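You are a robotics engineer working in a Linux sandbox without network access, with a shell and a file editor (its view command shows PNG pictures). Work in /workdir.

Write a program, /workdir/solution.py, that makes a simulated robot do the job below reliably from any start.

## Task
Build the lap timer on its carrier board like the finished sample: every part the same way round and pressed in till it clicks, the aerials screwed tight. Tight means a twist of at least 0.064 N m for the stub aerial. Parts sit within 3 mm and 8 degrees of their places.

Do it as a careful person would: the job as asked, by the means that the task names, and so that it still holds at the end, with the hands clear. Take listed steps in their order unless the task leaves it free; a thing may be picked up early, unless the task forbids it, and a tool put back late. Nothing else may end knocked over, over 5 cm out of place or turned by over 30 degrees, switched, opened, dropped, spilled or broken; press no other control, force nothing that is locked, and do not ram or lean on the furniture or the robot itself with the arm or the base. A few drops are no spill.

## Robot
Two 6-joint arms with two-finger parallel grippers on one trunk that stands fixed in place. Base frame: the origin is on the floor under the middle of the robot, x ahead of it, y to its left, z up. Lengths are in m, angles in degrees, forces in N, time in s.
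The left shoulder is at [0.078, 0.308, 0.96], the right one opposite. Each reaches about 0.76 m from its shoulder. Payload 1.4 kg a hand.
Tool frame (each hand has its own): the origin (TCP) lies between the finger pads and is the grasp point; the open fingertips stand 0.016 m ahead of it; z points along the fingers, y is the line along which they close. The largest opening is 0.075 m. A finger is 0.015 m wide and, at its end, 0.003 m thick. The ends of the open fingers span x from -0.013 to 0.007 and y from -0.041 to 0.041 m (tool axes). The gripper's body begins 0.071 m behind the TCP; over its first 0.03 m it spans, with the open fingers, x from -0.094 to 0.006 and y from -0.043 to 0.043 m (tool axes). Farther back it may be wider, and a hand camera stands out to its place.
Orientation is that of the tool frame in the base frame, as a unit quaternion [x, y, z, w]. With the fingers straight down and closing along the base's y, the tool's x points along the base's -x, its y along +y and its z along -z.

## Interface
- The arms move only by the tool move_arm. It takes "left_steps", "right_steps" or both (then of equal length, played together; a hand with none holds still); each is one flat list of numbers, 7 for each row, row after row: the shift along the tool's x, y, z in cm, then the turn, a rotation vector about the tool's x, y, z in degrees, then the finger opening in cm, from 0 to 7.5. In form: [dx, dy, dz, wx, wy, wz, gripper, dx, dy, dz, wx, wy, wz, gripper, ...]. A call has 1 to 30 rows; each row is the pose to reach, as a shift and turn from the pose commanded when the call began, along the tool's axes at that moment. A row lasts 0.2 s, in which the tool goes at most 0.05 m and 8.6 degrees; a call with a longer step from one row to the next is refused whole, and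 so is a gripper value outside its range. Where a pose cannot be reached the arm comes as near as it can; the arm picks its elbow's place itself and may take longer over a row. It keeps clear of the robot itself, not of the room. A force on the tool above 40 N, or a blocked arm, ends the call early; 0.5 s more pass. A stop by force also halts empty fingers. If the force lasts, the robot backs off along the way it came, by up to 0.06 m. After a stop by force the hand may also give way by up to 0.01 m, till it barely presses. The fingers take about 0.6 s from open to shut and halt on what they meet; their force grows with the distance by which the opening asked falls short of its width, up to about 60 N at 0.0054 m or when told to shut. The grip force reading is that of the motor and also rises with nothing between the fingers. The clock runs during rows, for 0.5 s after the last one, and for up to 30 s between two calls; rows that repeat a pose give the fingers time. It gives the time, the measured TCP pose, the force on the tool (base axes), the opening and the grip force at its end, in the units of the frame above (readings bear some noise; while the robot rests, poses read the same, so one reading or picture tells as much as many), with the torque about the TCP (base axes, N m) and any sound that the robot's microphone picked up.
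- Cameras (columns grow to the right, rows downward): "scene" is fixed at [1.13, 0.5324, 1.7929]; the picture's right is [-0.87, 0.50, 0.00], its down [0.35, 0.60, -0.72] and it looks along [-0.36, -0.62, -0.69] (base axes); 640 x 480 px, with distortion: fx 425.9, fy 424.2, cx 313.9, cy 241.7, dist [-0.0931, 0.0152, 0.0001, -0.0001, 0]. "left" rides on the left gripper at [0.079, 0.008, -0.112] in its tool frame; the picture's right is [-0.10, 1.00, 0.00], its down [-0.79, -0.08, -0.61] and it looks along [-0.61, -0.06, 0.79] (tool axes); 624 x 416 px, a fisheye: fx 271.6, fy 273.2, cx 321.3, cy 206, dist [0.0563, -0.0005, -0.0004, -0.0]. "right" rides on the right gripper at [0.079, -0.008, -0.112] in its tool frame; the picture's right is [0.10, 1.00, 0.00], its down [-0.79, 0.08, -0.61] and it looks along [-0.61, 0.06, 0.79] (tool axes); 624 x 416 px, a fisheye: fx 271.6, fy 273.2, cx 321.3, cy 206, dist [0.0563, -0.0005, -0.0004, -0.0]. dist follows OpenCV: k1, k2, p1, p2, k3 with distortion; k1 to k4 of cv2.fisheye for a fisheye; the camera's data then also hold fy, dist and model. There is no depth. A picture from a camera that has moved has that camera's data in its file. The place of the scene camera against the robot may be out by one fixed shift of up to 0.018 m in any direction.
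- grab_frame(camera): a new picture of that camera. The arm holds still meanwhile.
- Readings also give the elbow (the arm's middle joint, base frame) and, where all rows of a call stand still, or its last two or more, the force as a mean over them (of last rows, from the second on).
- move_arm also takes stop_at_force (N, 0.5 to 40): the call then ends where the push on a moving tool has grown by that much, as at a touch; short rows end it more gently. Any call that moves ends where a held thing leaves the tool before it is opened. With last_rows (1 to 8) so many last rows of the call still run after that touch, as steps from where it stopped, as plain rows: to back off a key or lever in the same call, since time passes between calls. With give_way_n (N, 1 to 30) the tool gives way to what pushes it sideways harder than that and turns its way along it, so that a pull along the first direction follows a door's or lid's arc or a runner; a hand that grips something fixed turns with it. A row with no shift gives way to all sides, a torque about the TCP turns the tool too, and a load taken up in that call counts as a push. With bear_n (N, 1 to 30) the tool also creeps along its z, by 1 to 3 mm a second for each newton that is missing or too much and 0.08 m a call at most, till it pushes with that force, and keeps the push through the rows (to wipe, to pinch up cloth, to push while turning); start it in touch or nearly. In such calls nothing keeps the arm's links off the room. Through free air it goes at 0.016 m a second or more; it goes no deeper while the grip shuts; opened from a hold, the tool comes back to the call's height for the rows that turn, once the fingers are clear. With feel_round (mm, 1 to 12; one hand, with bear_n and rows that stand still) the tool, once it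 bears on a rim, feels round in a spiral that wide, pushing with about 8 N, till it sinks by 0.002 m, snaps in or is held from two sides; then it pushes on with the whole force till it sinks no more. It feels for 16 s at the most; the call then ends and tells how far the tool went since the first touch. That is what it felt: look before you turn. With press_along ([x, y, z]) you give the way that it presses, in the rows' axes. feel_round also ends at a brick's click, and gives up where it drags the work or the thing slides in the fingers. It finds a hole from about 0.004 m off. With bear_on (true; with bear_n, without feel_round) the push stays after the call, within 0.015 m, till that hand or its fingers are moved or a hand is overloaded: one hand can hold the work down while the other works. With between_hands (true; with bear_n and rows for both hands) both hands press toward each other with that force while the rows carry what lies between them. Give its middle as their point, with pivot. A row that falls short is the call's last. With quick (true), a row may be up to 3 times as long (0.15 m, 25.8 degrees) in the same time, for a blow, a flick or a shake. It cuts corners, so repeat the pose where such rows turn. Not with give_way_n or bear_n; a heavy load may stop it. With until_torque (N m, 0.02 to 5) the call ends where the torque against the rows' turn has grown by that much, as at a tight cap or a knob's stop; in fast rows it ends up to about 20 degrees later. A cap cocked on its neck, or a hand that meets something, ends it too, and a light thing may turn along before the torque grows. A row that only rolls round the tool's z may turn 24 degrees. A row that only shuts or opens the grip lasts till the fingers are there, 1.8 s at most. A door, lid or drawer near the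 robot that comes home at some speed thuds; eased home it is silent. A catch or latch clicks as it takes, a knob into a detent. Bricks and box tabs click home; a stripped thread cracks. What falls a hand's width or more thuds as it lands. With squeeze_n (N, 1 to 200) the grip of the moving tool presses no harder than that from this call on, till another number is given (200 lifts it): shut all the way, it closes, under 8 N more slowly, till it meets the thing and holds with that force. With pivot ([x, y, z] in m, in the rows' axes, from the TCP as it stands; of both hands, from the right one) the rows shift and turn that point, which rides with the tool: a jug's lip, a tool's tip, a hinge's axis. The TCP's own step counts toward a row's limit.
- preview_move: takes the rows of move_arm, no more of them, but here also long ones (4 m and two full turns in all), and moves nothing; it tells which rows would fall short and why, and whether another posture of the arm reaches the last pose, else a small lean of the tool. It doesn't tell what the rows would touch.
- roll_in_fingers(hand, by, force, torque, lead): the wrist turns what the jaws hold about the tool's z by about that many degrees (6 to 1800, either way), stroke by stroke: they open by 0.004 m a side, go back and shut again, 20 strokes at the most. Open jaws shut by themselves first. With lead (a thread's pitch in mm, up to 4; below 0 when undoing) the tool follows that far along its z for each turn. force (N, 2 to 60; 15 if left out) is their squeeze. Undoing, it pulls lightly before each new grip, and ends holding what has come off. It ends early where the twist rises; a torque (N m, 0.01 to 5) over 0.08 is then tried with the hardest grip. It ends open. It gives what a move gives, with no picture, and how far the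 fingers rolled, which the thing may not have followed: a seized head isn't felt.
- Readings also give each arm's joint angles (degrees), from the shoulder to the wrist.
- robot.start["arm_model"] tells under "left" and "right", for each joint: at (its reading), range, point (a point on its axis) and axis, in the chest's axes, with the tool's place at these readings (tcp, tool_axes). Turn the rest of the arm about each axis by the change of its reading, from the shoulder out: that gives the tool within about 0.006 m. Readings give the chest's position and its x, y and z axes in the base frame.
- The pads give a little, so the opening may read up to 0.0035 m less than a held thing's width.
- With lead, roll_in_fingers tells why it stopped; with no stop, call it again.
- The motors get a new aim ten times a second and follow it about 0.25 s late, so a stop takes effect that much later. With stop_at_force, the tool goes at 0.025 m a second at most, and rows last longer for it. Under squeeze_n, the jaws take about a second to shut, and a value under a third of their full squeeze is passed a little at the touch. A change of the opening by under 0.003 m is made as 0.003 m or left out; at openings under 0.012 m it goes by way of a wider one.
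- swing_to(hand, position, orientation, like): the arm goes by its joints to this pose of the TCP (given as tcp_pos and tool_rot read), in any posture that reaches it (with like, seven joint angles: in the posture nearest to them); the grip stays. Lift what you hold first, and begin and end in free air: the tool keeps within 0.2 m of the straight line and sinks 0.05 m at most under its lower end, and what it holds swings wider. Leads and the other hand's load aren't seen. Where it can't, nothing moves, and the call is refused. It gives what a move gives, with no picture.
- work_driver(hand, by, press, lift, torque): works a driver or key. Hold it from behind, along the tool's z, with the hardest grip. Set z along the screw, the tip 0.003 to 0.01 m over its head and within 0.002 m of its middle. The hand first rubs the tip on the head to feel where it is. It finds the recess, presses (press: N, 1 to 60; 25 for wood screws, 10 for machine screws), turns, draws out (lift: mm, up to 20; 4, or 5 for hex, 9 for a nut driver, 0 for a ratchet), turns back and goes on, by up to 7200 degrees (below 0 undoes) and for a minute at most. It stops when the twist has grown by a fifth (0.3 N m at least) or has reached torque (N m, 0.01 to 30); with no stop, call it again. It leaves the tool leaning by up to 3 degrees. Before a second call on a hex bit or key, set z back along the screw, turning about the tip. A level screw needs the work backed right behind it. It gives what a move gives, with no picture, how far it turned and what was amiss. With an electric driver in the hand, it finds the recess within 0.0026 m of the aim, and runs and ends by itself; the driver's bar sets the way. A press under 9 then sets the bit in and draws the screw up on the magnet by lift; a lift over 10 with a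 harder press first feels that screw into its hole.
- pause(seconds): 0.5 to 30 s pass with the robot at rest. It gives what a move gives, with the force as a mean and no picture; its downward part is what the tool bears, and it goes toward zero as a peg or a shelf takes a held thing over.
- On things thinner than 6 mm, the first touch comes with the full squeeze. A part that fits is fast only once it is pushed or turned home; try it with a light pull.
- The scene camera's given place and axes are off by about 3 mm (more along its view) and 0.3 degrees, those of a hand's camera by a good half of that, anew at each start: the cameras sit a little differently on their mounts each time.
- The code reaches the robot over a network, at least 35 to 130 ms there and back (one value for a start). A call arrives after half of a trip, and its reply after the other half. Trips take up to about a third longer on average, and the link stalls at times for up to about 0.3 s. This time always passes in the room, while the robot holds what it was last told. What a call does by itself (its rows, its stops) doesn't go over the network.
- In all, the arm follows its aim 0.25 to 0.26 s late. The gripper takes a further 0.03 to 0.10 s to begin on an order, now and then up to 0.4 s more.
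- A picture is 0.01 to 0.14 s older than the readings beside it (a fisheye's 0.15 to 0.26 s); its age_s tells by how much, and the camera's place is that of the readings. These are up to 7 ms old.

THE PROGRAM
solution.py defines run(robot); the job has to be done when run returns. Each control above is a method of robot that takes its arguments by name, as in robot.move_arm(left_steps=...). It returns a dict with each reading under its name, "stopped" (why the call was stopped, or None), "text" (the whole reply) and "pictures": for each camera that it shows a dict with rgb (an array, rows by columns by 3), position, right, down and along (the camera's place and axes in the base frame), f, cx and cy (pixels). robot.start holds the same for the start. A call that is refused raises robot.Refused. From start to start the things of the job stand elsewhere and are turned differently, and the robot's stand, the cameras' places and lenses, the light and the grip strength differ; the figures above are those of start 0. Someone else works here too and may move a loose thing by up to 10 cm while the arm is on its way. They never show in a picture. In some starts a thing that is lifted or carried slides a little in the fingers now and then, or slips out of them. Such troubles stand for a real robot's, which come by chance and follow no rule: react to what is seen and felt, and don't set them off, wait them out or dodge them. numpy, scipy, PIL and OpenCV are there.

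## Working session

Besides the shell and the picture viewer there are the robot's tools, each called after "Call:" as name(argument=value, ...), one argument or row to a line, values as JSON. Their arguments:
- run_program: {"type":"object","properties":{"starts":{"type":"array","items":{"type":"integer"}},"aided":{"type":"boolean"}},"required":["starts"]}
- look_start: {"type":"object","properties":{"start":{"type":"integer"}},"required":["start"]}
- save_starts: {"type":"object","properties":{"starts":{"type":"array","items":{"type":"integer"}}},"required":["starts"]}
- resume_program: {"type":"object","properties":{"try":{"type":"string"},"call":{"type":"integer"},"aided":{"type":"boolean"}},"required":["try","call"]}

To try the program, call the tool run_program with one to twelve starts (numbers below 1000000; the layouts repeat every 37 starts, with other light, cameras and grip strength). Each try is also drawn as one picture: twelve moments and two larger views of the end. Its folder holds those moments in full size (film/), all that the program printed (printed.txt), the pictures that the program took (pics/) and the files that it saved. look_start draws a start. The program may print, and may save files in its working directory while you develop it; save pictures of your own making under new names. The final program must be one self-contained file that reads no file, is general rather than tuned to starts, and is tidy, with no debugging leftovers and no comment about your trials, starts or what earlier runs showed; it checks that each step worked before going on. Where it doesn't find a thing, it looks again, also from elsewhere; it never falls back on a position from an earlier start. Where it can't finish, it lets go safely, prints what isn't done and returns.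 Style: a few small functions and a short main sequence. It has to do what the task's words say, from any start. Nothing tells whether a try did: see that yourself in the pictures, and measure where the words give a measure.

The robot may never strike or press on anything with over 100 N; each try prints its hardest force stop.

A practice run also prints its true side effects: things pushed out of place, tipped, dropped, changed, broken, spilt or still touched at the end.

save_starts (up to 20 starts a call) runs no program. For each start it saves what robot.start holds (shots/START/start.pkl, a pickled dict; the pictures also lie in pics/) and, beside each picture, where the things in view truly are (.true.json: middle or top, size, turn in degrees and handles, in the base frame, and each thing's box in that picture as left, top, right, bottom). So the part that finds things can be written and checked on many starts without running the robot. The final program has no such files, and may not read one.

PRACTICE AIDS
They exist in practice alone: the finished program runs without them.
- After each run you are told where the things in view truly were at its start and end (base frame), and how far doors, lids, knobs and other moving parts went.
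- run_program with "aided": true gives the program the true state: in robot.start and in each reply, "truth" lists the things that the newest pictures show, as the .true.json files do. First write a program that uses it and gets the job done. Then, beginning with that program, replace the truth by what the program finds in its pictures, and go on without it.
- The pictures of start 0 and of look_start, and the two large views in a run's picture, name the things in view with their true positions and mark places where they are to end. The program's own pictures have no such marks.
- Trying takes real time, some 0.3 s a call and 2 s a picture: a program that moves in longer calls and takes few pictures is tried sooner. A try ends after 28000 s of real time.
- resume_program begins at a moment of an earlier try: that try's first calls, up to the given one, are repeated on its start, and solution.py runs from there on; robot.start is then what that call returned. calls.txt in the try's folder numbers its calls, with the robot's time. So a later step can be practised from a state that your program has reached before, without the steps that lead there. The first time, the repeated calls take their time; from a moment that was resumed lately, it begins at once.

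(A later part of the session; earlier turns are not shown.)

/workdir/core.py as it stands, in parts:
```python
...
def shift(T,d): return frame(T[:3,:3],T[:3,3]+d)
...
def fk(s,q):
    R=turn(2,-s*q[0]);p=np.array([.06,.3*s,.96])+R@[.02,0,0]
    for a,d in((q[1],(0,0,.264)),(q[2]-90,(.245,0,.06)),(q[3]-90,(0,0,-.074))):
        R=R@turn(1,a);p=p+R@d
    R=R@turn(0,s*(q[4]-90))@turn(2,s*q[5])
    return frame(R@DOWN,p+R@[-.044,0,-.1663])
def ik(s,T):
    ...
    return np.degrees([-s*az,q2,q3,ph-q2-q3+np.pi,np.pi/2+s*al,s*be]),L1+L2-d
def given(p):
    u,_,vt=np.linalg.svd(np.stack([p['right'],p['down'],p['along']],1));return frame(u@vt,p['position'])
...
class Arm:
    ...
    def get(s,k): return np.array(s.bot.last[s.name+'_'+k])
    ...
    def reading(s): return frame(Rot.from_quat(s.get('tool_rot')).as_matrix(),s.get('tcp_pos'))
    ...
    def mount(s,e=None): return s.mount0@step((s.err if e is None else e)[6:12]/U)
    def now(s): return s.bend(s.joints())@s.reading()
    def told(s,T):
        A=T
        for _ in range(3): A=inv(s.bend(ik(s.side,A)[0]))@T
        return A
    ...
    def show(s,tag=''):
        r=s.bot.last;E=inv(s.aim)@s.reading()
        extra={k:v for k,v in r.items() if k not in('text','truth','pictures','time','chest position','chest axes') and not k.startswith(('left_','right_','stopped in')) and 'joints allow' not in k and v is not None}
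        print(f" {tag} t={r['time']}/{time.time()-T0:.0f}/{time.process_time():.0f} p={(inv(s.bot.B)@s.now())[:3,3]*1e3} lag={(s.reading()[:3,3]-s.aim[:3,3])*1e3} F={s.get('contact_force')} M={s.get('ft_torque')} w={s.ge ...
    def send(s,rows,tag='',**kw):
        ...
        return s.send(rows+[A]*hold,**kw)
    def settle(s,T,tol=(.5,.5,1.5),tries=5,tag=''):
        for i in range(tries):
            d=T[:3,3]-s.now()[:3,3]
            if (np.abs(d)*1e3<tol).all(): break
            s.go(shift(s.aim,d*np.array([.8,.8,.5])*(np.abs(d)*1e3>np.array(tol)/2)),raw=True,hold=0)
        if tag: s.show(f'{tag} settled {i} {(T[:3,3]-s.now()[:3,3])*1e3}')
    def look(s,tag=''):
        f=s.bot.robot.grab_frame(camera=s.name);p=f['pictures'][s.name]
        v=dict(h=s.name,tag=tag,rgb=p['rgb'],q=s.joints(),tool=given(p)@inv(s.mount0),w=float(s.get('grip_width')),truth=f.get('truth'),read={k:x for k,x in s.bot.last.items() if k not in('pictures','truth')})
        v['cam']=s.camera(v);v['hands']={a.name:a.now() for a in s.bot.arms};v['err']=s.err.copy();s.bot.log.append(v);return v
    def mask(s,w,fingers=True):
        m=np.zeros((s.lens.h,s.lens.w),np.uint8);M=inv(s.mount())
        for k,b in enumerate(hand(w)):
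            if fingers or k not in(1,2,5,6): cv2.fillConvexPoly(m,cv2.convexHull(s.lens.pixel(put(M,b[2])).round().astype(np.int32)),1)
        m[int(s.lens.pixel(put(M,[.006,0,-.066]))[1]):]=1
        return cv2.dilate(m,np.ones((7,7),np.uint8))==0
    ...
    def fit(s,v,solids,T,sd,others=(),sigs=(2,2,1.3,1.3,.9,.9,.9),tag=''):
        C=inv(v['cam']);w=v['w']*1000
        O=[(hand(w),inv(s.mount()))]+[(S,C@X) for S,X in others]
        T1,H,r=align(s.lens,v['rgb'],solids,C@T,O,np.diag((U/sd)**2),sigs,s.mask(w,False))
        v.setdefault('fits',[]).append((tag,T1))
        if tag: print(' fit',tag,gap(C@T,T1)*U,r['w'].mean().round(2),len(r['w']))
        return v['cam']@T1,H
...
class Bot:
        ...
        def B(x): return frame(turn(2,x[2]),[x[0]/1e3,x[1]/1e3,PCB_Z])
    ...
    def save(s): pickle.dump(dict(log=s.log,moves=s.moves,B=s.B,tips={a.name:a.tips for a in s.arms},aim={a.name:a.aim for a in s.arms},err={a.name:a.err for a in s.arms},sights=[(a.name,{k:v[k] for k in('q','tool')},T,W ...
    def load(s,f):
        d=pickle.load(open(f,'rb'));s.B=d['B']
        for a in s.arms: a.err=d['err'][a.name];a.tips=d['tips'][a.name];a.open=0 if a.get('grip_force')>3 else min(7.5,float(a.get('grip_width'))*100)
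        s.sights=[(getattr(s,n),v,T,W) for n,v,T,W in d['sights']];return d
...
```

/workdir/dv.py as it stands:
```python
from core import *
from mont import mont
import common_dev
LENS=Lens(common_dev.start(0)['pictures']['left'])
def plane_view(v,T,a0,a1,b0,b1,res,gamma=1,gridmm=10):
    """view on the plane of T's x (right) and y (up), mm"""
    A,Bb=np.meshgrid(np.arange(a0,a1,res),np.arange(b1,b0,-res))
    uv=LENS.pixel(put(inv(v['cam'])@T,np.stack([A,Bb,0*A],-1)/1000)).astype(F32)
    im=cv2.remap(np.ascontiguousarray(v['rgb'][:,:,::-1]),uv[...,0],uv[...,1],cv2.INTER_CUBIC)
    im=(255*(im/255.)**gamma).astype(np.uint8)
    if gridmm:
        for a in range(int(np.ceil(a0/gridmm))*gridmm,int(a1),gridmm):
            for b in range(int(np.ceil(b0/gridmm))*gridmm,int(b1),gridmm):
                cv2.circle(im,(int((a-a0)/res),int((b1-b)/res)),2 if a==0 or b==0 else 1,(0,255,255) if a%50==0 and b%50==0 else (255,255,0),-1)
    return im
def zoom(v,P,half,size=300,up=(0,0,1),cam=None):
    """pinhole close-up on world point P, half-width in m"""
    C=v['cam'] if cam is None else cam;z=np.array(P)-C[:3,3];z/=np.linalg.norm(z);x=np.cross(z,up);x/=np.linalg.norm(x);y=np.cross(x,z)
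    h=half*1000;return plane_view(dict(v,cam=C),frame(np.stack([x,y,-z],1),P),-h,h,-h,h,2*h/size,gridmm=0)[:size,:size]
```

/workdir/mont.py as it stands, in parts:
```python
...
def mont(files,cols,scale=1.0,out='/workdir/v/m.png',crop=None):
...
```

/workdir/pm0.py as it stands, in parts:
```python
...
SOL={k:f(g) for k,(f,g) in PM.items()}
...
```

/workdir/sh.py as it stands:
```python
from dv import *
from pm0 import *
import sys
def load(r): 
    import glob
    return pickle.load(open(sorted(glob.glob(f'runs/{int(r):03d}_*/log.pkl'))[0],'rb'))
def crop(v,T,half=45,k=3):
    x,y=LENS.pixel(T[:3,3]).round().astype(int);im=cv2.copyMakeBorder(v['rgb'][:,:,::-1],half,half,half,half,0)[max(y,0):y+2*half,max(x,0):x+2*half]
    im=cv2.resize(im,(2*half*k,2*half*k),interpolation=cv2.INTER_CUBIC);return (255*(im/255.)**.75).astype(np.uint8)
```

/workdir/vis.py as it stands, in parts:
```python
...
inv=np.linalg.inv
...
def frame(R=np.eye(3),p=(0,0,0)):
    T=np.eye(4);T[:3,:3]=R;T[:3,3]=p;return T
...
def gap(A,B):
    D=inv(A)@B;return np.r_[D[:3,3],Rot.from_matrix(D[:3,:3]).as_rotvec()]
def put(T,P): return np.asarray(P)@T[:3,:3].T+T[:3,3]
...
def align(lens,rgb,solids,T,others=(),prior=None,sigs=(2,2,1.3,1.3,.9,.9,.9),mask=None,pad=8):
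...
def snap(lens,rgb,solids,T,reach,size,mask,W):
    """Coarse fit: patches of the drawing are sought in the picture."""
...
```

Call:
run_program(
  starts=[33],
)

```text
start 33: the program ran to its end; ended at 84 s after 46 calls; force stops 0; side effects: none; picture: runs/016_start33/film.png
truly, at the start (base frame, m): video receiver module middle [0.314, -0.233, 0.771], turned -94.0 degrees; video receiver module middle [0.358, -0.408, 0.774], turned 173.0 degrees; video receiver module middle [0.287, -0.142, 0.768], turned 138.0 degrees; video receiver module middle [0.456, -0.221, 0.768], turned -109.0 degrees; green processor module middle [0.317, -0.06, 0.768], turned 112.0 degrees; purple logger module middle [0.339, -0.112, 0.767], turned 141.0 degrees; blue display module middle [0.481, -0.159, 0.767], turned -42.0 degrees; red power module middle [0.321, -0.528, 0.768], turned -116.0 degrees; round buzzer middle [0.313, -0.37, 0.775], turned -96.0 degrees; yellow fuse middle [0.351, -0.474, 0.766], turned 56.0 degrees; round cell middle [0.388, 0.275, 0.779], turned 176.0 degrees; round cell middle [0.312, 0.124, 0.769], turned -21.0 degrees; stub aerial middle [0.449, 0.167, 0.776], turned 152.0 degrees; stub aerial middle [0.416, 0.173, 0.776], turned 37.0 degrees; stub aerial middle [0.385, 0.182, 0.776], turned 50.0 degrees; stub aerial middle [0.536, 0.223, 0.766], turned -5.0 degrees
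truly, at the end (base frame, m): video receiver module middle [0.314, -0.233, 0.771], turned -94.0 degrees; video receiver module middle [0.358, -0.408, 0.774], turned 173.0 degrees; video receiver module middle [0.287, -0.142, 0.768], turned 138.0 degrees; video receiver module middle [0.456, -0.221, 0.768], turned -109.0 degrees; green processor module middle [0.317, -0.06, 0.768], turned 112.0 degrees; purple logger module middle [0.339, -0.112, 0.767], turned 141.0 degrees; blue display module middle [0.481, -0.159, 0.767], turned -42.0 degrees; round buzzer middle [0.313, -0.37, 0.775], turned -96.0 degrees; yellow fuse middle [0.351, -0.474, 0.766], turned 56.0 degrees; round cell middle [0.388, 0.275, 0.779], turned 176.0 degrees; round cell middle [0.312, 0.124, 0.769], turned -21.0 degrees; stub aerial middle [0.449, 0.167, 0.776], turned 152.0 degrees; stub aerial middle [0.416, 0.173, 0.776], turned 37.0 degrees; stub aerial middle [0.385, 0.182, 0.776], turned 50.0 degrees; stub aerial middle [0.536, 0.223, 0.766], turned -5.0 degrees; red key cap middle [0.486, 0.2, 0.775], turned 106.0 degrees
.29] [-0.25 -0.02 -0.05] [0.7 0.5 0.6] [0.59, 0.13, 0.66] 17.4
tiny [-0.3   0.1   0.28] [-0.25 -0.02 -0.05] [ 0.4 -0.2  1. ] [0.45, 0.12, 0.0] 18.1
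tiny [-0.3   0.1   0.27] [-0.14 -0.02 -0.08] [-0.4  1.1  0.3] [0.62, 0.13, 0.5] 18.9
tiny [-0.3   0.1   0.26] [-0.14 -0.02 -0.08] [ 0.4  0.9 -0.2] [0.63, 0.44, -0.12] 19.6
tiny [-0.3   0.1   0.25] [-0.14 -0.02 -0.08] [ 0.9  0.4 -0.4] [0.79, 0.27, 0.29] 20.4
.2 [-0.2   0.2   0.15] [-0.14 -0.02 -0.08] [-1.5 -0.3 -0.5] None 21.2
.2 [-0.2   0.2  -0.05] [-0.25 -0.13 -0.05] [-1.6 -0.6 -1.4] None 22.0
.2 [-0.2   0.2  -0.15] [-0.25 -0.13 -0.05] [-1.6 -0.3  0.2] None 22.7
.2 [-0.1   0.2  -0.35] [-0.25 -0.13 -0.05] [-1.6 -0.9 -0.1] None 23.5
.2 [0.3  0.3  0.75] [-0.25 -0.16 -0.05] [6.8 1.5 0.9] None 24.3
updown [0.5 1.9 3.5] [-0.39 -0.38 -0.13] [8.  2.5 0.3] None 26.4
updown [1.5 1.3 4.3] [-0.39 -0.38 -0.13] [0.3 0.7 0.3] None 28.6
updown [0.2 1.3 3.5] [-0.25 -0.27 -0.05] [ 0.9 -0.4  0.6] None 30.8
updown [0.8 1.4 4. ] [-0.25 -0.38 -0.05] [-0.4  0.2  0.8] None 33.0
updown [0.9 0.8 4.2] [-0.36 -0.49 -0.02] [0.5 0.4 0.9] None 35.1
updown [0.9 1.  3.7] [-0.25 -0.38 -0.05] [-0.6  0.   0.7] None 37.3
updown hold [0.5 0.8 2.6] [-0.25 -0.16 -0.05] [-0.3  0.5  1.1] [0.03, 0.08, 0.56] 40.6
updown hold [0.9 1.3 4. ] [-0.28 -0.27 -0.16] [ 0.2 -0.6  1. ] [0.26, -0.06, 0.87] 44.0
updown hold [0.3 1.  3. ] [-0.28 -0.27 -0.16] [0.3 0.5 0.8] [0.97, 0.19, 0.95] 47.4
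updown hold [0.2 0.5 2.8] [-0.25 -0.27 -0.05] [-0.3 -0.5  1.5] [0.88, 0.29, 0.82] 50.7
updown hold [0.9 0.8 4. ] [-0.25 -0.38 -0.05] [-0.3 -0.2  1. ] [-0.23, -0.12, 1.21] 54.2
updown hold [0.4 0.7 3.5] [-0.25 -0.38 -0.05] [-0.2 -0.3  0.6] [0.18, -0.14, 1.09] 57.6
updown stop [0.5 0.9 3.9] [-0.25 -0.38 -0.05] [-0.3  0.9  0.9] None 59.7
updown stop [0.5 0.4 3.3] [-0.25 -0.27 -0.05] [0.9 0.4 1.8] None 61.9
updown stop [0.5 1.7 2.8] [-0.28 -0.27 -0.16] [-7.3 -3.2 -0.3] None 64.1
updown stop [1.2 1.1 4.1] [-0.25 -0.38 -0.05] [1.  0.2 0.5] None 66.2
updown stop [1.1 1.1 4.1] [-0.25 -0.38 -0.05] [ 0.5 -0.6  1.7] None 68.4
updown stop [0.4 0.8 3.3] [-0.25 -0.27 -0.05] [-3.5 -0.8 -0.3] None 70.5
quick [1.5 1.2 4.5] [-0.39 -0.49 -0.13] [-0.6 -0.1  0.6] None 72.7
quick [1.1 1.2 4.2] [-0.25 -0.49 -0.05] [7.8 1.7 0.8] None 74.9
quick [0.7 0.6 3. ] [-0.25 -0.27 -0.05] [-1.3 -0.2  1.3] None 77.1
quick [0.3 0.8 3.5] [-0.28 -0.27 -0.16] [-0.7 -0.1  0.9] None 79.2
quick [0.5 1.3 3.8] [-0.28 -0.38 -0.16] [5.3 1.7 1.8] None 81.4
quick [0.5 1.5 4.2] [-0.28 -0.38 -0.16] [-0.4 -1.1  2.2] None 83.6
```

```bash
cd /workdir; head -20 runs/016*/printed.txt
```

```text
zero [-0.1  0.3  0.6] [-0.25 -0.13 -0.05] [1.4 0.3 0.7] [1.0, 0.38, 0.55] 3.7
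zero [-0.1  0.3  0.6] [-0.25 -0.13 -0.05] [-0.1  0.4 -0.4] [0.99, 0.33, 0.7] 4.5
zero [-0.2  0.3  0.6] [-0.25 -0.13 -0.05] [1.  0.8 0.9] [0.8, 0.54, 0.31] 5.2
zero [-0.2  0.3  0.6] [-0.25 -0.13 -0.05] [0.7 0.4 0.5] [0.87, 0.71, 0.32] 6.0
zero [-0.2  0.3  0.5] [-0.25 -0.13 -0.05] [0.6 0.6 0.1] [0.57, 0.1, 0.16] 6.7
pause [-0.2  0.3  0.5] [-0.25 -0.13 -0.05] [0.4 0.3 0. ] [0.08, 0.26, 0.35] 7.8
pause [-0.2  0.3  0.5] [-0.25 -0.13 -0.05] [ 0.3 -0.3  0.6] [0.63, 0.2, 0.28] 8.8
pause [-0.2  0.2  0.5] [-0.25 -0.13 -0.05] [ 0.7 -0.5  0.2] [0.46, 0.1, 0.24] 9.9
zero8 [-0.2  0.2  0.5] [-0.25 -0.13 -0.05] [ 0.3 -0.4  0.3] [0.65, 0.22, 0.27] 12.3
zero8 [-0.2  0.1  0.3] [-0.25 -0.13 -0.05] [ 1.8  0.3 -0.5] [0.53, 0.54, 0.15] 14.4
zero8 [-0.2  0.1  0.3] [-0.25 -0.02 -0.05] [0.6 0.9 0.4] [0.54, 0.23, 0.29] 16.6
tiny [-0.3   0.1   0.29] [-0.25 -0.02 -0.05] [0.7 0.5 0.6] [0.59, 0.13, 0.66] 17.4
tiny [-0.3   0.1   0.28] [-0.25 -0.02 -0.05] [ 0.4 -0.2  1. ] [0.45, 0.12, 0.0] 18.1
tiny [-0.3   0.1   0.27] [-0.14 -0.02 -0.08] [-0.4  1.1  0.3] [0.62, 0.13, 0.5] 18.9
tiny [-0.3   0.1   0.26] [-0.14 -0.02 -0.08] [ 0.4  0.9 -0.2] [0.63, 0.44, -0.12] 19.6
tiny [-0.3   0.1   0.25] [-0.14 -0.02 -0.08] [ 0.9  0.4 -0.4] [0.79, 0.27, 0.29] 20.4
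.2 [-0.2   0.2   0.15] [-0.14 -0.02 -0.08] [-1.5 -0.3 -0.5] None 21.2
.2 [-0.2   0.2  -0.05] [-0.25 -0.13 -0.05] [-1.6 -0.6 -1.4] None 22.0
.2 [-0.2   0.2  -0.15] [-0.25 -0.13 -0.05] [-1.6 -0.3  0.2] None 22.7
.2 [-0.1   0.2  -0.35] [-0.25 -0.13 -0.05] [-1.6 -0.9 -0.1] None 23.5
```

```bash
cd /workdir && python3 - <<'E'
s=open('core.py').read()
s=s.replace("def given(p):","""def jac(side,q,p):
    T=fk(side,q);J=[]
    for d in np.eye(6)*1e-3:
        D=fk(side,q+d)@inv(T);J.append(np.r_[put(D,p)-p,Rot.from_matrix(D[:3,:3]).as_rotvec()]/np.radians(1e-3))
    return np.array(J).T
KP=np.array([80,80,80,10,10,10.])
def given(p):""")
s=s.replace("    def settle(s,","""    def loaded(s,A,p,wrench):
        q=ik(s.side,A)[0];return fk(s.side,q+np.degrees(jac(s.side,q,put(A,p)).T@wrench/KP))
    def settle(s,""")
open('core.py','w').write(s)
s=open('solution.py').read()
E
cat > solution.py <<'E'
import sys; sys.path.insert(0,'/workdir')
from core import *
from pm0 import *
def run(robot):
    b=Bot(robot);d=b.load('/workdir/runs/007_start33/log.pkl');L,R=b.arms
    try: go(b,L,R,d)
    finally: b.save()
def pose(b,T):
    return gap(np.eye(4),inv(b.B)@T)*U
def go(b,L,R,d):
    name='video receiver module';S=SOL[name];I=R.mount()@d['log'][9]['fits'][0][1]@frame(p=[-.0007,0,.0003])
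    K=lambda dz,dx=0,dy=0: b.B@frame(p=[.03+dx/1e3,-.027+dy/1e3,dz/1000])
    R.go(K(50)@inv(I),K(9)@inv(I),tag='hover',hold=2,squeeze_n=60)
    def see():
        v=R.look('hover');O=[(S,inv(R.mount())@I)]
        T,H,r=align(R.lens,v['rgb'],b.solids,inv(v['cam'])@b.B,O,mask=R.mask(v['w']*1e3),sigs=(2,1.5,1.1,.9));v['board']=T;v['cam']=b.B@inv(T)
        Q,H=R.fit(v,S,v['cam']@inv(R.mount())@I,np.r_[3,3,3,.5,2,.5],[(b.solids,b.B)]);print('OWN',pose(b,Q)-[30,-27,0,0,0,0],'rigid',pose(b,v['cam']@inv(R.mount())@I)-[30,-27,0,0,0,0])
        return Q
    Q=see();J=inv(R.now())@Q
    def rep(t): print(t,pose(b,R.now()@J)-[30,-27,0,0,0,0],R.get('contact_force'),R.get('ft_torque'),[l for l in b.last['text'].split('\n') if 'click' in l or 'sound' in l])
    off=np.array([-.0007,-.001,0])
    def tap(dx,dy):
        nonlocal off
        for k in range(3):
            A=R.told(shift(K(6.8,dx,dy)@inv(J),off))
            R.go(shift(A,[0,0,.012]),raw=True,v=.02,hold=0,w=5) if 0 else 0
            R.go(shift(A,[0,0,.010]),shift(A,[0,0,-.003]),R.loaded(shift(A,[0,0,-.003]),J[:3,3],[0,0,-2,0,0,0]),raw=True,v=.004,hold=0);rep(f'tap {dx} {dy}')
            e=(K(0,dx,dy)-R.now()@J)[:3,3]*[1,1,0];off=off+e*.6
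            if np.abs(e).max()<.0004: break
        return R.reading()
    def push(A,Fs):
        for F in Fs: R.go(R.loaded(A,J[:3,3],[0,0,-F,0,0,0]),raw=True,v=.008,w=3,hold=0);rep(f'  push {F}')
    A=tap(.5,.2);push(A,(6,10,15,20,25,30));see()
    push(A,(0,-5,-10,-15,-20));see()
E
```

```text
(no output)
```

Call:
resume_program(
  try="runs/007_start33",
  call=25,
)

```text
start 33: the program ran to its end; ended at 70 s after 18 calls; force stops 0; side effects: lt receiver3 is still touched; picture: runs/017_start33/film.png
truly, at the start (base frame, m): video receiver module middle [0.314, -0.233, 0.771], turned -94.0 degrees; video receiver module middle [0.358, -0.408, 0.774], turned 173.0 degrees; video receiver module middle [0.287, -0.142, 0.768], turned 138.0 degrees; video receiver module middle [0.456, -0.221, 0.768], turned -109.0 degrees; green processor module middle [0.317, -0.06, 0.768], turned 112.0 degrees; purple logger module middle [0.339, -0.112, 0.767], turned 141.0 degrees; blue display module middle [0.481, -0.159, 0.767], turned -42.0 degrees; red power module middle [0.321, -0.528, 0.768], turned -116.0 degrees; round buzzer middle [0.313, -0.37, 0.775], turned -96.0 degrees; yellow fuse middle [0.351, -0.474, 0.766], turned 56.0 degrees; round cell middle [0.388, 0.275, 0.779], turned 176.0 degrees; round cell middle [0.312, 0.124, 0.769], turned -21.0 degrees; stub aerial middle [0.449, 0.167, 0.776], turned 152.0 degrees; stub aerial middle [0.416, 0.173, 0.776], turned 37.0 degrees; stub aerial middle [0.385, 0.182, 0.776], turned 50.0 degrees; stub aerial middle [0.536, 0.223, 0.766], turned -5.0 degrees
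truly, at the end (base frame, m): video receiver module middle [0.358, -0.408, 0.774], turned 173.0 degrees; video receiver module middle [0.287, -0.142, 0.768], turned 138.0 degrees; video receiver module middle [0.53, 0.005, 0.877], turned -89.0 degrees; green processor module middle [0.317, -0.06, 0.768], turned 112.0 degrees; purple logger module middle [0.339, -0.112, 0.767], turned 141.0 degrees; blue display module middle [0.481, -0.159, 0.767], turned -42.0 degrees; red power module middle [0.321, -0.528, 0.768], turned -116.0 degrees; yellow fuse middle [0.351, -0.474, 0.766], turned 56.0 degrees; round cell middle [0.388, 0.275, 0.779], turned 176.0 degrees; round cell middle [0.312, 0.124, 0.769], turned -21.0 degrees; stub aerial middle [0.449, 0.167, 0.776], turned 152.0 degrees; stub aerial middle [0.416, 0.173, 0.776], turned 37.0 degrees; stub aerial middle [0.385, 0.182, 0.776], turned 50.0 degrees; stub aerial middle [0.536, 0.223, 0.766], turned -5.0 degrees; red key cap middle [0.486, 0.2, 0.775], turned 106.0 degrees; green key cap middle [0.497, 0.291, 0.775], turned -8.0 degrees
 hover t=41.3/6/1 p=[ 23.63 -26.73  33.32] lag=[0.54 0.24 5.26] F=[-1.5 -0.2  0.1] M=[-0.04  0.02 -0.03] w=0.0228 gf=52.9 
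OWN [ 1.13  0.9  13.68  0.54 -1.12  0.4 ] rigid [ 0.52  0.69 13.94  0.32 -0.41  0.3 ]
tap 0.5 0.2 [ 0.23  0.9   6.41  0.26 -0.55  0.13] [-6.3 -5.   1.8] [ 0.04 -0.03  0.06] []
tap 0.5 0.2 [ 0.91 -0.64  6.88  0.28 -0.77  0.  ] [1.4 0.8 3.1] [0.   0.   0.04] []
tap 0.5 0.2 [ 0.49 -0.55  6.95 -0.08 -0.66  0.05] [ 1.8 -0.1  2.8] [0.02 0.03 0.05] []
  push 6 [ 0.24 -0.93  5.22 -0.07 -0.78  0.05] [0.1 1.2 4.3] [-0.04 -0.03  0.01] []
  push 10 [ 0.51 -2.04  4.4  -0.3  -0.67 -0.  ] [-0.2  0.2  9. ] [-0.05 -0.03 -0.01] []
  push 15 [-0.78 -2.13  1.77 -0.43 -0.67  0.09] [ 1.8  1.1 12.2] [ 0.01 -0.17 -0.06] []
  push 20 [-1.69 -3.51 -2.56 -0.88 -0.32  0.01] [ 3.2  1.7 15.1] [ 0.07 -0.07  0.01] []
  push 25 [-3.44 -3.88 -4.45 -1.12  0.03  0.08] [-0.4 -1.3 20.7] [ 0.06 -0.33 -0.02] []
  push 30 [-5.61 -3.9  -6.31 -1.37  0.25  0.17] [ 3.8  2.3 24.6] [ 0.15 -0.22  0.  ] []
OWN [-4.17 -4.41 -5.29 -1.41 -0.36  0.17] rigid [-4.76 -4.57 -5.14 -1.65  0.3   0.03]
  push 0 [ 0.83  0.01  0.69 -0.16 -0.78 -0.09] [-7.4 -4.6 -3.2] [ 0.   -0.06  0.01] []
  push -5 [ 0.25 -0.11  2.9   0.09 -0.78 -0.15] [ 0.4  0.1 -7.5] [ 0.07  0.01 -0.03] []
  push -10 [ 7.93  5.39 19.88  1.31 -2.27  0.05] [ 1.3  1.3 -4.5] [0.02 0.13 0.  ] []
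  push -15 [ 40.08  24.67  73.03   6.02 -10.65  -0.25] [-2.  -1.7 -1.3] [ 0.05 -0.03  0.01] []
  push -20 [ 51.79  32.99  99.64   8.39 -14.19  -0.36] [ 4.9  2.6 -1.6] [ 0.06 -0.01  0.08] []
OWN [ 51.78  31.54  99.13   7.82 -14.54  -0.99] rigid [ 51.19  31.42  98.99   7.77 -13.47  -0.98]
```

```bash
cd /workdir && python3 -c "
from sh import *
D=load(17);L=D['log'];T=L[0]['fits'][0][1]
for m in D['moves']: print([l for l in m['text'].split('\n') if not l.startswith(('left_','right_','chest','time','right joints'))])
mont([crop(v,T@frame(p=[0,0,-.006]),60,4) for v in L[:2]],4,1)"
```

```text
[]
[]
[]
[]
[]
[]
[]
['heard: snap']
[]
[]
[]
[]
['heard: pop']
[]
[]
```

View /workdir/v/m.png

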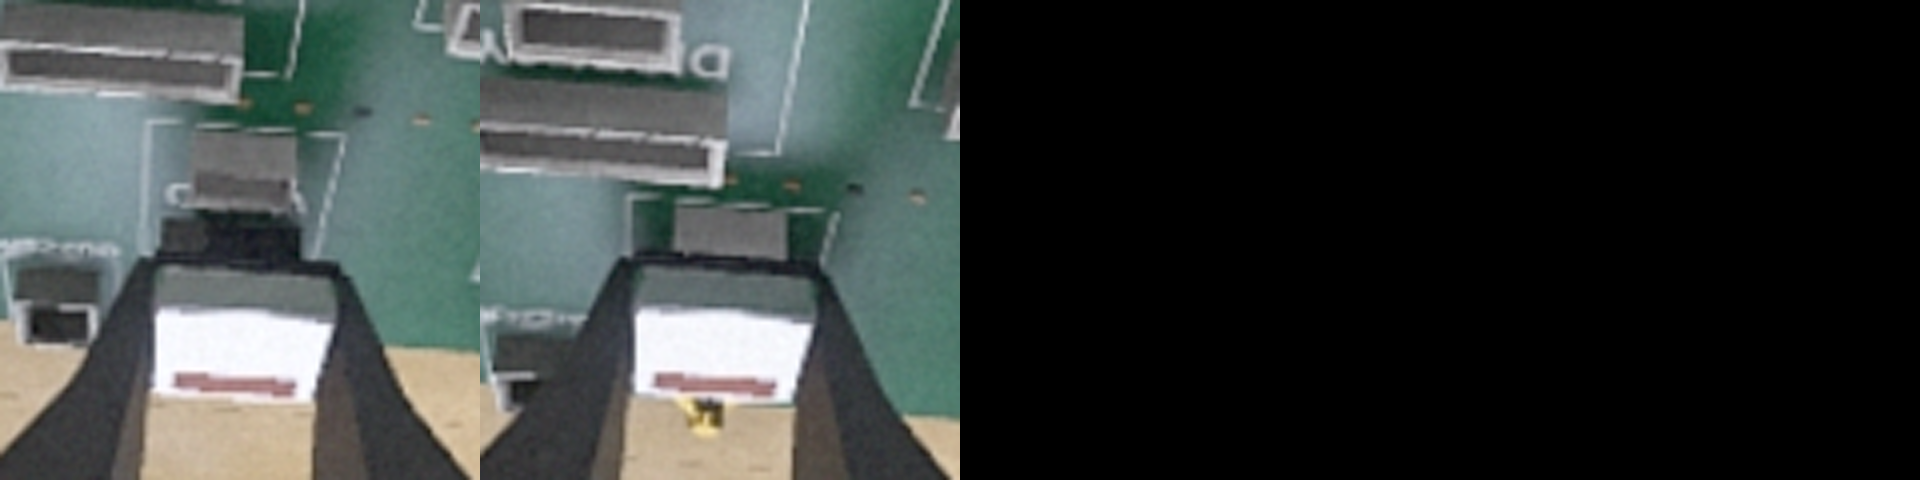

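```bash
cd /workdir && python3 - <<'E'
s=open('solution.py').read()
a=s.index("    def rep(t)")
s=s[:a]+"""    def at(): return (pose(b,R.now()@J)-[30,-27,0,0,0,0])[[0,1,2,5]]
    off=np.array([-.0007,-.001,0]);rng=np.random.default_rng(1)
    for dx,dy,yaw in[(.3,-.3,0),(1.5,-.3,0),(-1,-.3,0),(.3,1,0),(.3,-1.6,0),(2.2,-.3,0),(-1.7,-.3,0),(.3,1.7,0),(.3,-2.3,0),(1.3,.7,0),(-.7,-1.3,0),(1.3,-1.3,0),(-.7,.7,0),(.3,-.3,3),(.3,-.3,-5),(3,0,0),(0,3,0),(-2.5,0,0)]:
        A=R.told(shift(K(6.8,dx,dy)@frame(rot('z',yaw))@inv(J),off))
        R.go(shift(A,[0,0,.012]),raw=True,hold=0)
        R.go(shift(A,[0,0,-.003]),R.loaded(shift(A,[0,0,-.003]),J[:3,3],[0,0,-1.5,0,0,0]),raw=True,v=.004,hold=0);p=at();F=R.get('contact_force')
        off=off+(K(0,dx,dy)-R.now()@J)[:3,3]*[.3,.3,0];A=R.reading()
        R.go(R.loaded(A,J[:3,3],[0,0,-8,0,0,0]),raw=True,v=.008,w=3,hold=0);p1=at();F1=R.get('contact_force')
        R.go(R.loaded(A,J[:3,3],[0,0,-24,0,0,0]),raw=True,v=.008,w=3,hold=0);h=b.last.get('heard')
        print((dx,dy,yaw),'land',p,F[2],'8N',p1,F1[2],'24N',at(),R.get('contact_force'),h,flush=True)
        R.go(A,R.loaded(A,J[:3,3],[0,0,9 if h else 3,0,0,0]),raw=True,v=.015,w=5,hold=0)
        if h and not b.last.get('heard'): R.go(R.loaded(A,J[:3,3],[0,0,13,0,0,0]),raw=True);print('  second pull',b.last.get('heard'))
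    R.go(K(14)@inv(J));see()
"""
open('solution.py','w').write(s)
E
```

```text
(no output)
```

Call:
resume_program(
  try="runs/007_start33",
  call=25,
)

```text
start 33: the program ran to its end; ended at 216 s after 96 calls; force stops 0; side effects: lt receiver3 is still touched; picture: runs/018_start33/film.png
truly, at the start (base frame, m): video receiver module middle [0.314, -0.233, 0.771], turned -94.0 degrees; video receiver module middle [0.358, -0.408, 0.774], turned 173.0 degrees; video receiver module middle [0.287, -0.142, 0.768], turned 138.0 degrees; video receiver module middle [0.456, -0.221, 0.768], turned -109.0 degrees; green processor module middle [0.317, -0.06, 0.768], turned 112.0 degrees; purple logger module middle [0.339, -0.112, 0.767], turned 141.0 degrees; blue display module middle [0.481, -0.159, 0.767], turned -42.0 degrees; red power module middle [0.321, -0.528, 0.768], turned -116.0 degrees; round buzzer middle [0.313, -0.37, 0.775], turned -96.0 degrees; yellow fuse middle [0.351, -0.474, 0.766], turned 56.0 degrees; round cell middle [0.388, 0.275, 0.779], turned 176.0 degrees; round cell middle [0.312, 0.124, 0.769], turned -21.0 degrees; stub aerial middle [0.449, 0.167, 0.776], turned 152.0 degrees; stub aerial middle [0.416, 0.173, 0.776], turned 37.0 degrees; stub aerial middle [0.385, 0.182, 0.776], turned 50.0 degrees; stub aerial middle [0.536, 0.223, 0.766], turned -5.0 degrees
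truly, at the end (base frame, m): video receiver module middle [0.358, -0.408, 0.774], turned 173.0 degrees; video receiver module middle [0.287, -0.142, 0.768], turned 138.0 degrees; video receiver module middle [0.478, -0.026, 0.795], turned -90.0 degrees; green processor module middle [0.317, -0.06, 0.768], turned 112.0 degrees; purple logger module middle [0.339, -0.112, 0.767], turned 141.0 degrees; blue display module middle [0.481, -0.159, 0.767], turned -42.0 degrees; red power module middle [0.321, -0.528, 0.768], turned -116.0 degrees; round buzzer middle [0.313, -0.37, 0.775], turned -96.0 degrees; yellow fuse middle [0.351, -0.474, 0.766], turned 56.0 degrees; round cell middle [0.388, 0.275, 0.779], turned 176.0 degrees; round cell middle [0.312, 0.124, 0.769], turned -21.0 degrees; stub aerial middle [0.449, 0.167, 0.776], turned 152.0 degrees; stub aerial middle [0.416, 0.173, 0.776], turned 37.0 degrees; stub aerial middle [0.385, 0.182, 0.776], turned 50.0 degrees; stub aerial middle [0.536, 0.223, 0.766], turned -5.0 degrees; red key cap middle [0.486, 0.2, 0.775], turned 106.0 degrees
[-1.05 -1.22  7.08  0.23] 2.0 8N [-1.87 -2.1   5.46  0.29] 9.0 24N [-6.65 -4.67  0.98  0.35] [ 1.4  2.3 22. ] None
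(1.5, -0.3, 0) land [ 1.33 -0.1   6.73  0.35] 1.9 8N [ 0.56 -1.5   3.96  0.31] 7.3 24N [-2.96 -4.51 -4.64  0.19] [ 1.2  0.9 19.1] snap
  second pull None
(-1, -0.3, 0) land [-5.18 -2.29  3.58  0.19] 1.2 8N [-5.38 -3.18  2.6   0.15] 7.7 24N [-9.75 -6.66 -2.02  0.12] [-0.3  0.  21.2] None
(0.3, 1, 0) land [0.75 0.74 7.   0.09] 2.6 8N [-0.28  0.75  5.87  0.51] 7.7 24N [-2.94 -3.01  2.26  0.08] [-1.6 -0.6 21.6] None
(0.3, -1.6, 0) land [ 0.03 -1.92  6.95  0.18] 1.9 8N [-1.03 -2.15  5.84  0.17] 5.7 24N [-4.88 -5.48  1.45  0.26] [-1.5 -0.6 21.7] None
(2.2, -0.3, 0) land [ 2.39 -0.16  6.79  0.11] 2.1 8N [ 1.87 -0.99  5.7   0.19] 6.7 24N [-2.97 -3.64  1.07  0.06] [ 0.7  0.5 20.9] None
(-1.7, -0.3, 0) land [-0.41 -2.74  6.62  0.07] 4.5 8N [-0.61 -3.69  5.72  0.04] 5.8 24N [-4.4  -7.1   1.32  0.11] [-1.5 -0.5 21.5] None
(0.3, 1.7, 0) land [1.13 1.42 7.11 0.08] 1.5 8N [1.22 0.27 6.06 0.14] 5.8 24N [-2.51 -3.64  1.63  0.06] [-2.1 -1.2 21.4] None
(0.3, -2.3, 0) land [-0.41 -2.12  6.67  0.2 ] 3.0 8N [-1.21 -2.84  5.66  0.3 ] 6.3 24N [-4.77 -6.14  1.45  0.24] [-1.3  0.1 21.5] None
(1.3, 0.7, 0) land [0.93 0.94 6.91 0.11] 1.5 8N [ 0.75 -0.1   5.69  0.07] 7.6 24N [-3.81 -3.64  1.23  0.06] [ 1.3  0.7 22.2] None
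(-0.7, -1.3, 0) land [-2.52 -2.34  4.28  0.18] 1.2 8N [-3.23 -3.21  2.97  0.04] 6.6 24N [-6.72 -6.01 -0.22  0.12] [-1.4 -1.3 21.3] None
(1.3, -1.3, 0) land [ 2.14 -1.19  7.06  0.15] 1.8 8N [ 1.31 -2.24  5.61  0.13] 6.9 24N [-2.97 -5.31  1.15  0.2 ] [-0.7  0.7 21.5] None
(-0.7, 0.7, 0) land [-0.16 -0.85  6.45  0.05] 1.7 8N [ 0.01 -2.16  5.75  0.15] 7.3 24N [-4.26 -5.58  1.3  -0.12] [-1.4 -0.3 21.3] None
(0.3, -0.3, 3) land [-0.19  0.63  6.81  2.99] 2.7 8N [-1.15 -0.12  5.49  3.16] 6.3 24N [-4.98 -3.66  0.95  3.05] [ 0.7  2.3 21.7] None
(0.3, -0.3, -5) land [ 0.63 -0.17  6.37 -4.82] 2.1 8N [ 0.15 -0.59  5.57 -4.83] 7.2 24N [-3.97 -4.63  1.07 -4.74] [-1.   0.2 21.5] None
(3, 0, 0) land [4.95 1.43 6.65 0.1 ] 1.6 8N [4.32 0.66 4.86 0.16] 5.3 24N [ 0.34 -2.27 -5.01  0.37] [ 1.3  0.9 19.5] snap
  second pull None
(0, 3, 0) land [-0.23  2.58  6.54 -0.06] 0.9 8N [-1.29  2.3   5.37  0.13] 7.1 24N [-4.68 -2.37  1.5  -0.05] [-0.5 -0.9 21.5] None
(-2.5, 0, 0) land [-5.58 -1.54  3.    0.05] -0.6 8N [-7.83 -3.04 -0.2   0.09] 5.8 24N [-12.43  -6.51  -4.89   0.04] [ 1.1  1.7 21.1] None
OWN [-1.38 -0.5  17.25 -0.24 -1.09 -0.07] rigid [-1.67 -0.6  17.21 -0.53 -0.48 -0.1 ]
```

```bash
cd /workdir && head -8 runs/018*/printed.txt | cut -c1-200; python3 -c "
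from sh import *
D=load(18);q0=None
for i,m in enumerate(D['moves']):
    q=ik(-1,m['read'])[0];c=ik(-1,m['rows'][-1])[0]
    if q0 is None: q0=q;p0=m['read'][:3,3]
    if i<24 or 72<i<96: print(i,len(m['rows']),(m['read'][:3,3]-p0)*1e3,'q',q-q0,'lag',c-q,m['F'],[l for l in m['text'].split('\n') if 'heard' in l])
"
```

```text
 hover t=41.4/6/1 p=[ 23.48 -26.51  33.87] lag=[0.44 0.44 5.76] F=[-1.4 -0.1  0.2] M=[-0.03  0.02 -0.03] w=0.0228 gf=52.9 
OWN [ 1.1   1.12 14.19  0.49 -1.41  0.17] rigid [ 0.49  0.92 14.45  0.28 -0.68  0.07]
(0.3, -0.3, 0) land [-1.05 -1.22  7.08  0.23] 2.0 8N [-1.87 -2.1   5.46  0.29] 9.0 24N [-6.65 -4.67  0.98  0.35] [ 1.4  2.3 22. ] None
(1.5, -0.3, 0) land [ 1.33 -0.1   6.73  0.35] 1.9 8N [ 0.56 -1.5   3.96  0.31] 7.3 24N [-2.96 -4.51 -4.64  0.19] [ 1.2  0.9 19.1] snap
  second pull None
(-1, -0.3, 0) land [-5.18 -2.29  3.58  0.19] 1.2 8N [-5.38 -3.18  2.6   0.15] 7.7 24N [-9.75 -6.66 -2.02  0.12] [-0.3  0.  21.2] None
(0.3, 1, 0) land [0.75 0.74 7.   0.09] 2.6 8N [-0.28  0.75  5.87  0.51] 7.7 24N [-2.94 -3.01  2.26  0.08] [-1.6 -0.6 21.6] None
(0.3, -1.6, 0) land [ 0.03 -1.92  6.95  0.18] 1.9 8N [-1.03 -2.15  5.84  0.17] 5.7 24N [-4.88 -5.48  1.45  0.26] [-1.5 -0.6 21.7] None
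0 10 [0. 0. 0.] q [0. 0. 0. 0. 0. 0.] lag [-0.11  1.01 -0.58  0.28 -0.31 -0.12] [-1.4 -0.1  0.2] []
1 1 [-2.5 -3.   5.1] q [-0.18 -0.05 -1.44  2.92 -0.19 -0.14] lag [-0.1   0.38 -0.68  0.34 -0.21  0.18] [ 0.9  0.6 -2.2] []
2 6 [-1.9 -2.2 -6.9] q [-0.17  0.99 -0.34  0.47 -0.25 -0.14] lag [-0.11  1.23 -0.33  0.68 -0.2   0.16] [3.1 2.  2. ] []
3 4 [-2.7 -3.  -8.5] q [-0.14  1.09 -0.16  0.41 -0.13 -0.24] lag [-0.02  2.63  1.44  2.35 -0.42  0.  ] [-0.9 -1.5  9. ] []
4 10 [ -7.4  -5.3 -12.9] q [ 0.11  1.24  0.47  0.63  0.36 -0.21] lag [-0.27  7.95  4.03  6.72 -1.53 -0.21] [ 1.4  2.3 22. ] []
5 11 [4.4 1.9 2.7] q [-0.14  0.03 -0.53 -0.43 -0.16 -0.19] lag [-0.03 -0.07 -0.41  0.04  0.02  0.08] [ 2.2  1.4 -1.5] []
6 1 [ 0.3 -1.6  7.6] q [-0.32  0.04 -2.14  3.06 -0.51 -0.38] lag [-0.04  0.62 -0.6   0.46  0.09  0.34] [-1.7 -1.4 -1.1] []
7 6 [ 0.5 -1.1 -7.2] q [-0.23  1.45 -1.1   0.58 -0.33 -0.32] lag [-0.13  1.09 -0.18  0.83 -0.15  0.26] [2.5 3.  1.9] []
8 4 [ -0.3  -2.4 -10. ] q [-0.23  1.52 -0.55  0.09 -0.14 -0.35] lag [ 0.01  2.68  1.08  2.82 -0.49 -0.07] [-6.4 -3.6  7.3] []
9 11 [ -3.7  -5.2 -18.5] q [-0.2   2.14  0.26 -0.47  0.14 -0.28] lag [-0.03  7.56  3.5   8.03 -1.36 -0.32] [ 1.2  0.9 19.1] ['heard: snap']
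10 13 [ 1.6 -0.8 -4.5] q [-0.29  1.15 -1.14  0.59 -0.41 -0.4 ] lag [ 0.06 -2.79 -1.78 -2.62  0.42  0.19] [-9.6 -6.3 -7.4] []
11 2 [4.8 4.4 9.4] q [-0.12 -0.27 -1.6   0.77 -0.92 -0.98] lag [-0.1  -2.75 -2.13 -3.96  1.08  0.81] [ 1.7  1.7 -7.9] []
12 2 [-1.6 -1.1  5.6] q [-0.14 -0.07 -1.45  2.52 -0.44 -0.1 ] lag [-0.05  0.28 -0.45  0.66  0.07  0.21] [-3.5 -2.1 -0.6] ['heard: pop']
13 6 [ -5.9  -3.2 -10.2] q [-0.05  0.98  0.37  0.41 -0.33  0.05] lag [-0.15  1.11 -0.81  0.65 -0.09  0.05] [-3.7 -2.7  1.2] []
14 5 [ -6.1  -4.  -11.2] q [-0.07  1.13  0.31  0.54 -0.21  0.02] lag [ 0.02  2.56  1.65  2.03 -0.41 -0.06] [2.9 1.9 7.7] []
15 10 [-10.3  -7.4 -15.7] q [-0.19  1.14  1.26  0.43 -0.39  0.  ] lag [ 0.14  7.97  3.88  6.46 -0.81 -0.21] [-0.3  0.  21.2] []
16 10 [ 1.8 -0.1 -0.7] q [-0.1   0.07  0.13 -0.56  0.1   0.09] lag [ 0.05 -0.11 -0.35  0.16 -0.32 -0.01] [ 8.9  6.2 -2. ] []
17 1 [-0.2  0.7  7. ] q [ 0.08  0.52 -2.92  3.68  0.04  0.19] lag [-0.26  0.4  -0.31  0.1  -0.4  -0.06] [-7.2 -5.9  0.4] []
18 6 [ 0.  -0.2 -6.9] q [-0.08  1.71 -1.71  1.3  -0.17  0.06] lag [-0.1   1.09 -0.05  0.38 -0.25  0.05] [2.8 3.5 2.6] []
19 4 [-1.1 -0.2 -8.1] q [ 0.08  1.53 -1.05  0.67  0.02 -0.29] lag [-0.16  2.93  0.95  2.88 -0.5   0.26] [-2.5 -1.7  7.7] []
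20 10 [ -3.7  -3.7 -11.6] q [-0.05  1.64 -0.54  0.86  0.2  -0.03] lag [-0.03  8.32  3.66  7.22 -1.31 -0.18] [-1.6 -0.6 21.6] []
21 11 [7.4 3.7 4.9] q [-0.13  0.67 -2.24  0.73 -0.02  0.04] lag [ 0.04  0.02 -0.08 -0.28 -0.04  0.06] [ 6.1  5.2 -1.8] []
22 1 [-0.8 -2.3  3.5] q [-0.2   0.41 -1.88  2.79 -0.13 -0.18] lag [-0.22  0.16 -0.68  0.63 -0.31  0.08] [ 3.4  3.4 -0.6] []
23 6 [-0.8 -2.8 -7. ] q [-0.23  1.23 -0.78  0.78 -0.08 -0.23] lag [-0.19  1.22 -0.32  0.54 -0.42  0.1 ] [0.6 1.4 1.9] []
73 6 [-0.1 -0.5 -7.5] q [ 0.16  2.35 -2.91  3.12  1.65  5.02] lag [-0.03  1.06 -0.13  0.4  -0.29  0.22] [-3.8 -1.9  2.1] []
74 4 [-0.7 -0.9 -8.4] q [ 0.23  2.04 -2.05  2.31  1.86  5.03] lag [-0.07  3.06  0.74  2.91 -0.65 -0.09] [1.8 0.8 7.2] []
75 10 [ -4.6  -4.7 -12.7] q [ 0.15  2.33 -1.72  2.88  1.93  4.83] lag [ 0.    8.27  3.61  6.53 -1.59 -0.04] [-1.   0.2 21.5] []
76 10 [7.1 2.4 3. ] q [ 0.06  1.25 -3.03  2.17  1.86  4.8 ] lag [ 0.1   0.07 -0.48  0.16 -0.05  0.25] [ 8.6  5.6 -1.2] []
77 1 [ 1.5 -0.3  4.3] q [-0.18  1.11 -3.37  3.7  -0.17 -0.03] lag [-0.14  0.31 -0.77  0.47 -0.24  0.02] [ 6.5  5.9 -1.9] []
78 6 [ 4.1  0.5 -7.3] q [-0.22  2.2  -2.42  1.03 -0.06 -0.14] lag [-0.1   1.09 -0.24  1.04 -0.4   0.12] [-1.9 -0.9  1.6] []
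79 4 [ 3.5 -0.2 -9.1] q [-0.18  2.28 -2.15  0.8   0.12 -0.24] lag [-0.04  2.69  1.36  2.59 -0.52  0.  ] [-0.4  0.2  5.3] []
80 11 [ -0.3  -2.9 -18.8] q [-0.12  3.18 -1.63  0.5   0.32 -0.46] lag [-0.11  7.34  4.09  7.61 -1.37  0.04] [ 1.3  0.9 19.5] ['heard: snap']
81 13 [ 3.4  2.  -4.3] q [-0.02  1.77 -2.31  1.13  0.03  0.03] lag [-0.21 -2.69 -1.94 -2.75  0.28 -0.07] [-4.1 -2.1 -8.6] []
82 2 [ 7.2  5.3 11.6] q [-0.1   0.14 -2.87  1.66 -0.66 -1.  ] lag [-0.13 -2.45 -2.19 -4.46  1.13  1.01] [ 6.3  5.7 -7.8] []
83 2 [ 1.8  2.8 10.9] q [ 0.13  0.41 -3.57  3.94 -0.08 -0.02] lag [ 0.04  0.69  0.02  0.07 -0.16  0.49] [ 6.3  5.2 -0.5] ['heard: pop']
84 6 [-1.   1.7 -7.3] q [ 0.24  1.92 -2.03  1.59  0.14  0.47] lag [-0.07  1.04 -0.05  0.31 -0.44 -0.02] [-2.5 -2.6  0.9] []
85 5 [-2.1  1.4 -8.6] q [ 0.37  1.71 -1.28  0.93  0.36  0.31] lag [-0.13  2.96  0.87  2.89 -0.56  0.07] [-5.6 -3.8  7.1] []
86 10 [ -5.3  -2.9 -12.3] q [ 0.28  2.1  -1.32  1.9   0.7   0.29] lag [-0.04  8.07  4.13  6.37 -1.59 -0.07] [-0.5 -0.9 21.5] []
87 11 [4.9 5.5 1.8] q [ 0.28  1.04 -2.25  0.81  0.29  0.42] lag [-0.04 -0.15 -0.38 -0.06 -0.02  0.07] [-2.9 -1.7 -0.5] []
88 1 [-3.4 -0.6  3.4] q [ 0.1   0.1  -1.28  2.52 -0.09  0.35] lag [-0.05  0.16 -0.73  0.77 -0.19 -0.  ] [ 4.2  3.3 -1.6] []
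89 6 [ -6.3  -2.4 -10.8] q [ 0.13  1.17  0.14  0.6  -0.07  0.31] lag [-0.08  0.98 -0.69  0.56 -0.27  0.03] [ 3.2  2.2 -0.6] []
90 5 [ -8.5  -3.8 -14. ] q [0.18 1.33 0.57 0.49 0.03 0.26] lag [-0.05  2.56  1.15  2.25 -0.42 -0.03] [2.3 2.2 5.8] []
91 10 [-13.   -7.  -18.6] q [0.32 1.46 1.34 0.61 0.51 0.31] lag [-0.19  7.85  3.56  6.4  -1.53 -0.23] [ 1.1  1.7 21.1] []
92 10 [-0.2  1.7 -2.1] q [ 0.17  0.24  0.11 -0.48  0.03  0.16] lag [-0.04 -0.08 -0.56  0.28  0.03  0.18] [-3.1 -2.8 -0.7] []
93 2 [-2.3 -0.6  1.8] q [ 0.08  0.28 -1.19  2.03  0.    0.18] lag [-0.26  0.71 -0.99  0.63 -0.36 -0.05] [-6.8 -3.9  0.2] []
```

```bash
cd /workdir && python3 - <<'E'
s=open('solution.py').read()
s=s.replace("T,H,r=align(R.lens,v['rgb'],b.solids,inv(v['cam'])@b.B,O,mask=R.mask(v['w']*1e3),sigs=(2,1.5,1.1,.9))","m=R.mask(v['w']*1e3);T,n=snap(R.lens,v['rgb'],b.solids,inv(v['cam'])@b.B,20,32,m,np.r_[[100]*3,[20]*3]);T,H,r=align(R.lens,v['rgb'],b.solids,T,O,mask=m,sigs=(2,1.5,1.1,.9,.9))")
a=s.index("    for dx,dy,yaw in");b=s.index("\n",a)
s=s[:a]+"    for dx,dy,yaw in[(-1,-.3,0),(-2.5,0,0),(3,0,0),(4,1,0),(1,-.3,0)]:"+s[b:]
s=s.replace("p=at();F=R.get('contact_force')","p=at();F=R.get('contact_force');print('land',p,F);see()")
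s=s.replace("h,flush=True)","h,flush=True);see()")
s=s.replace("    R.go(K(14)@inv(J));see()\n","")
open('solution.py','w').write(s)
E
```

```text
(no output)
```

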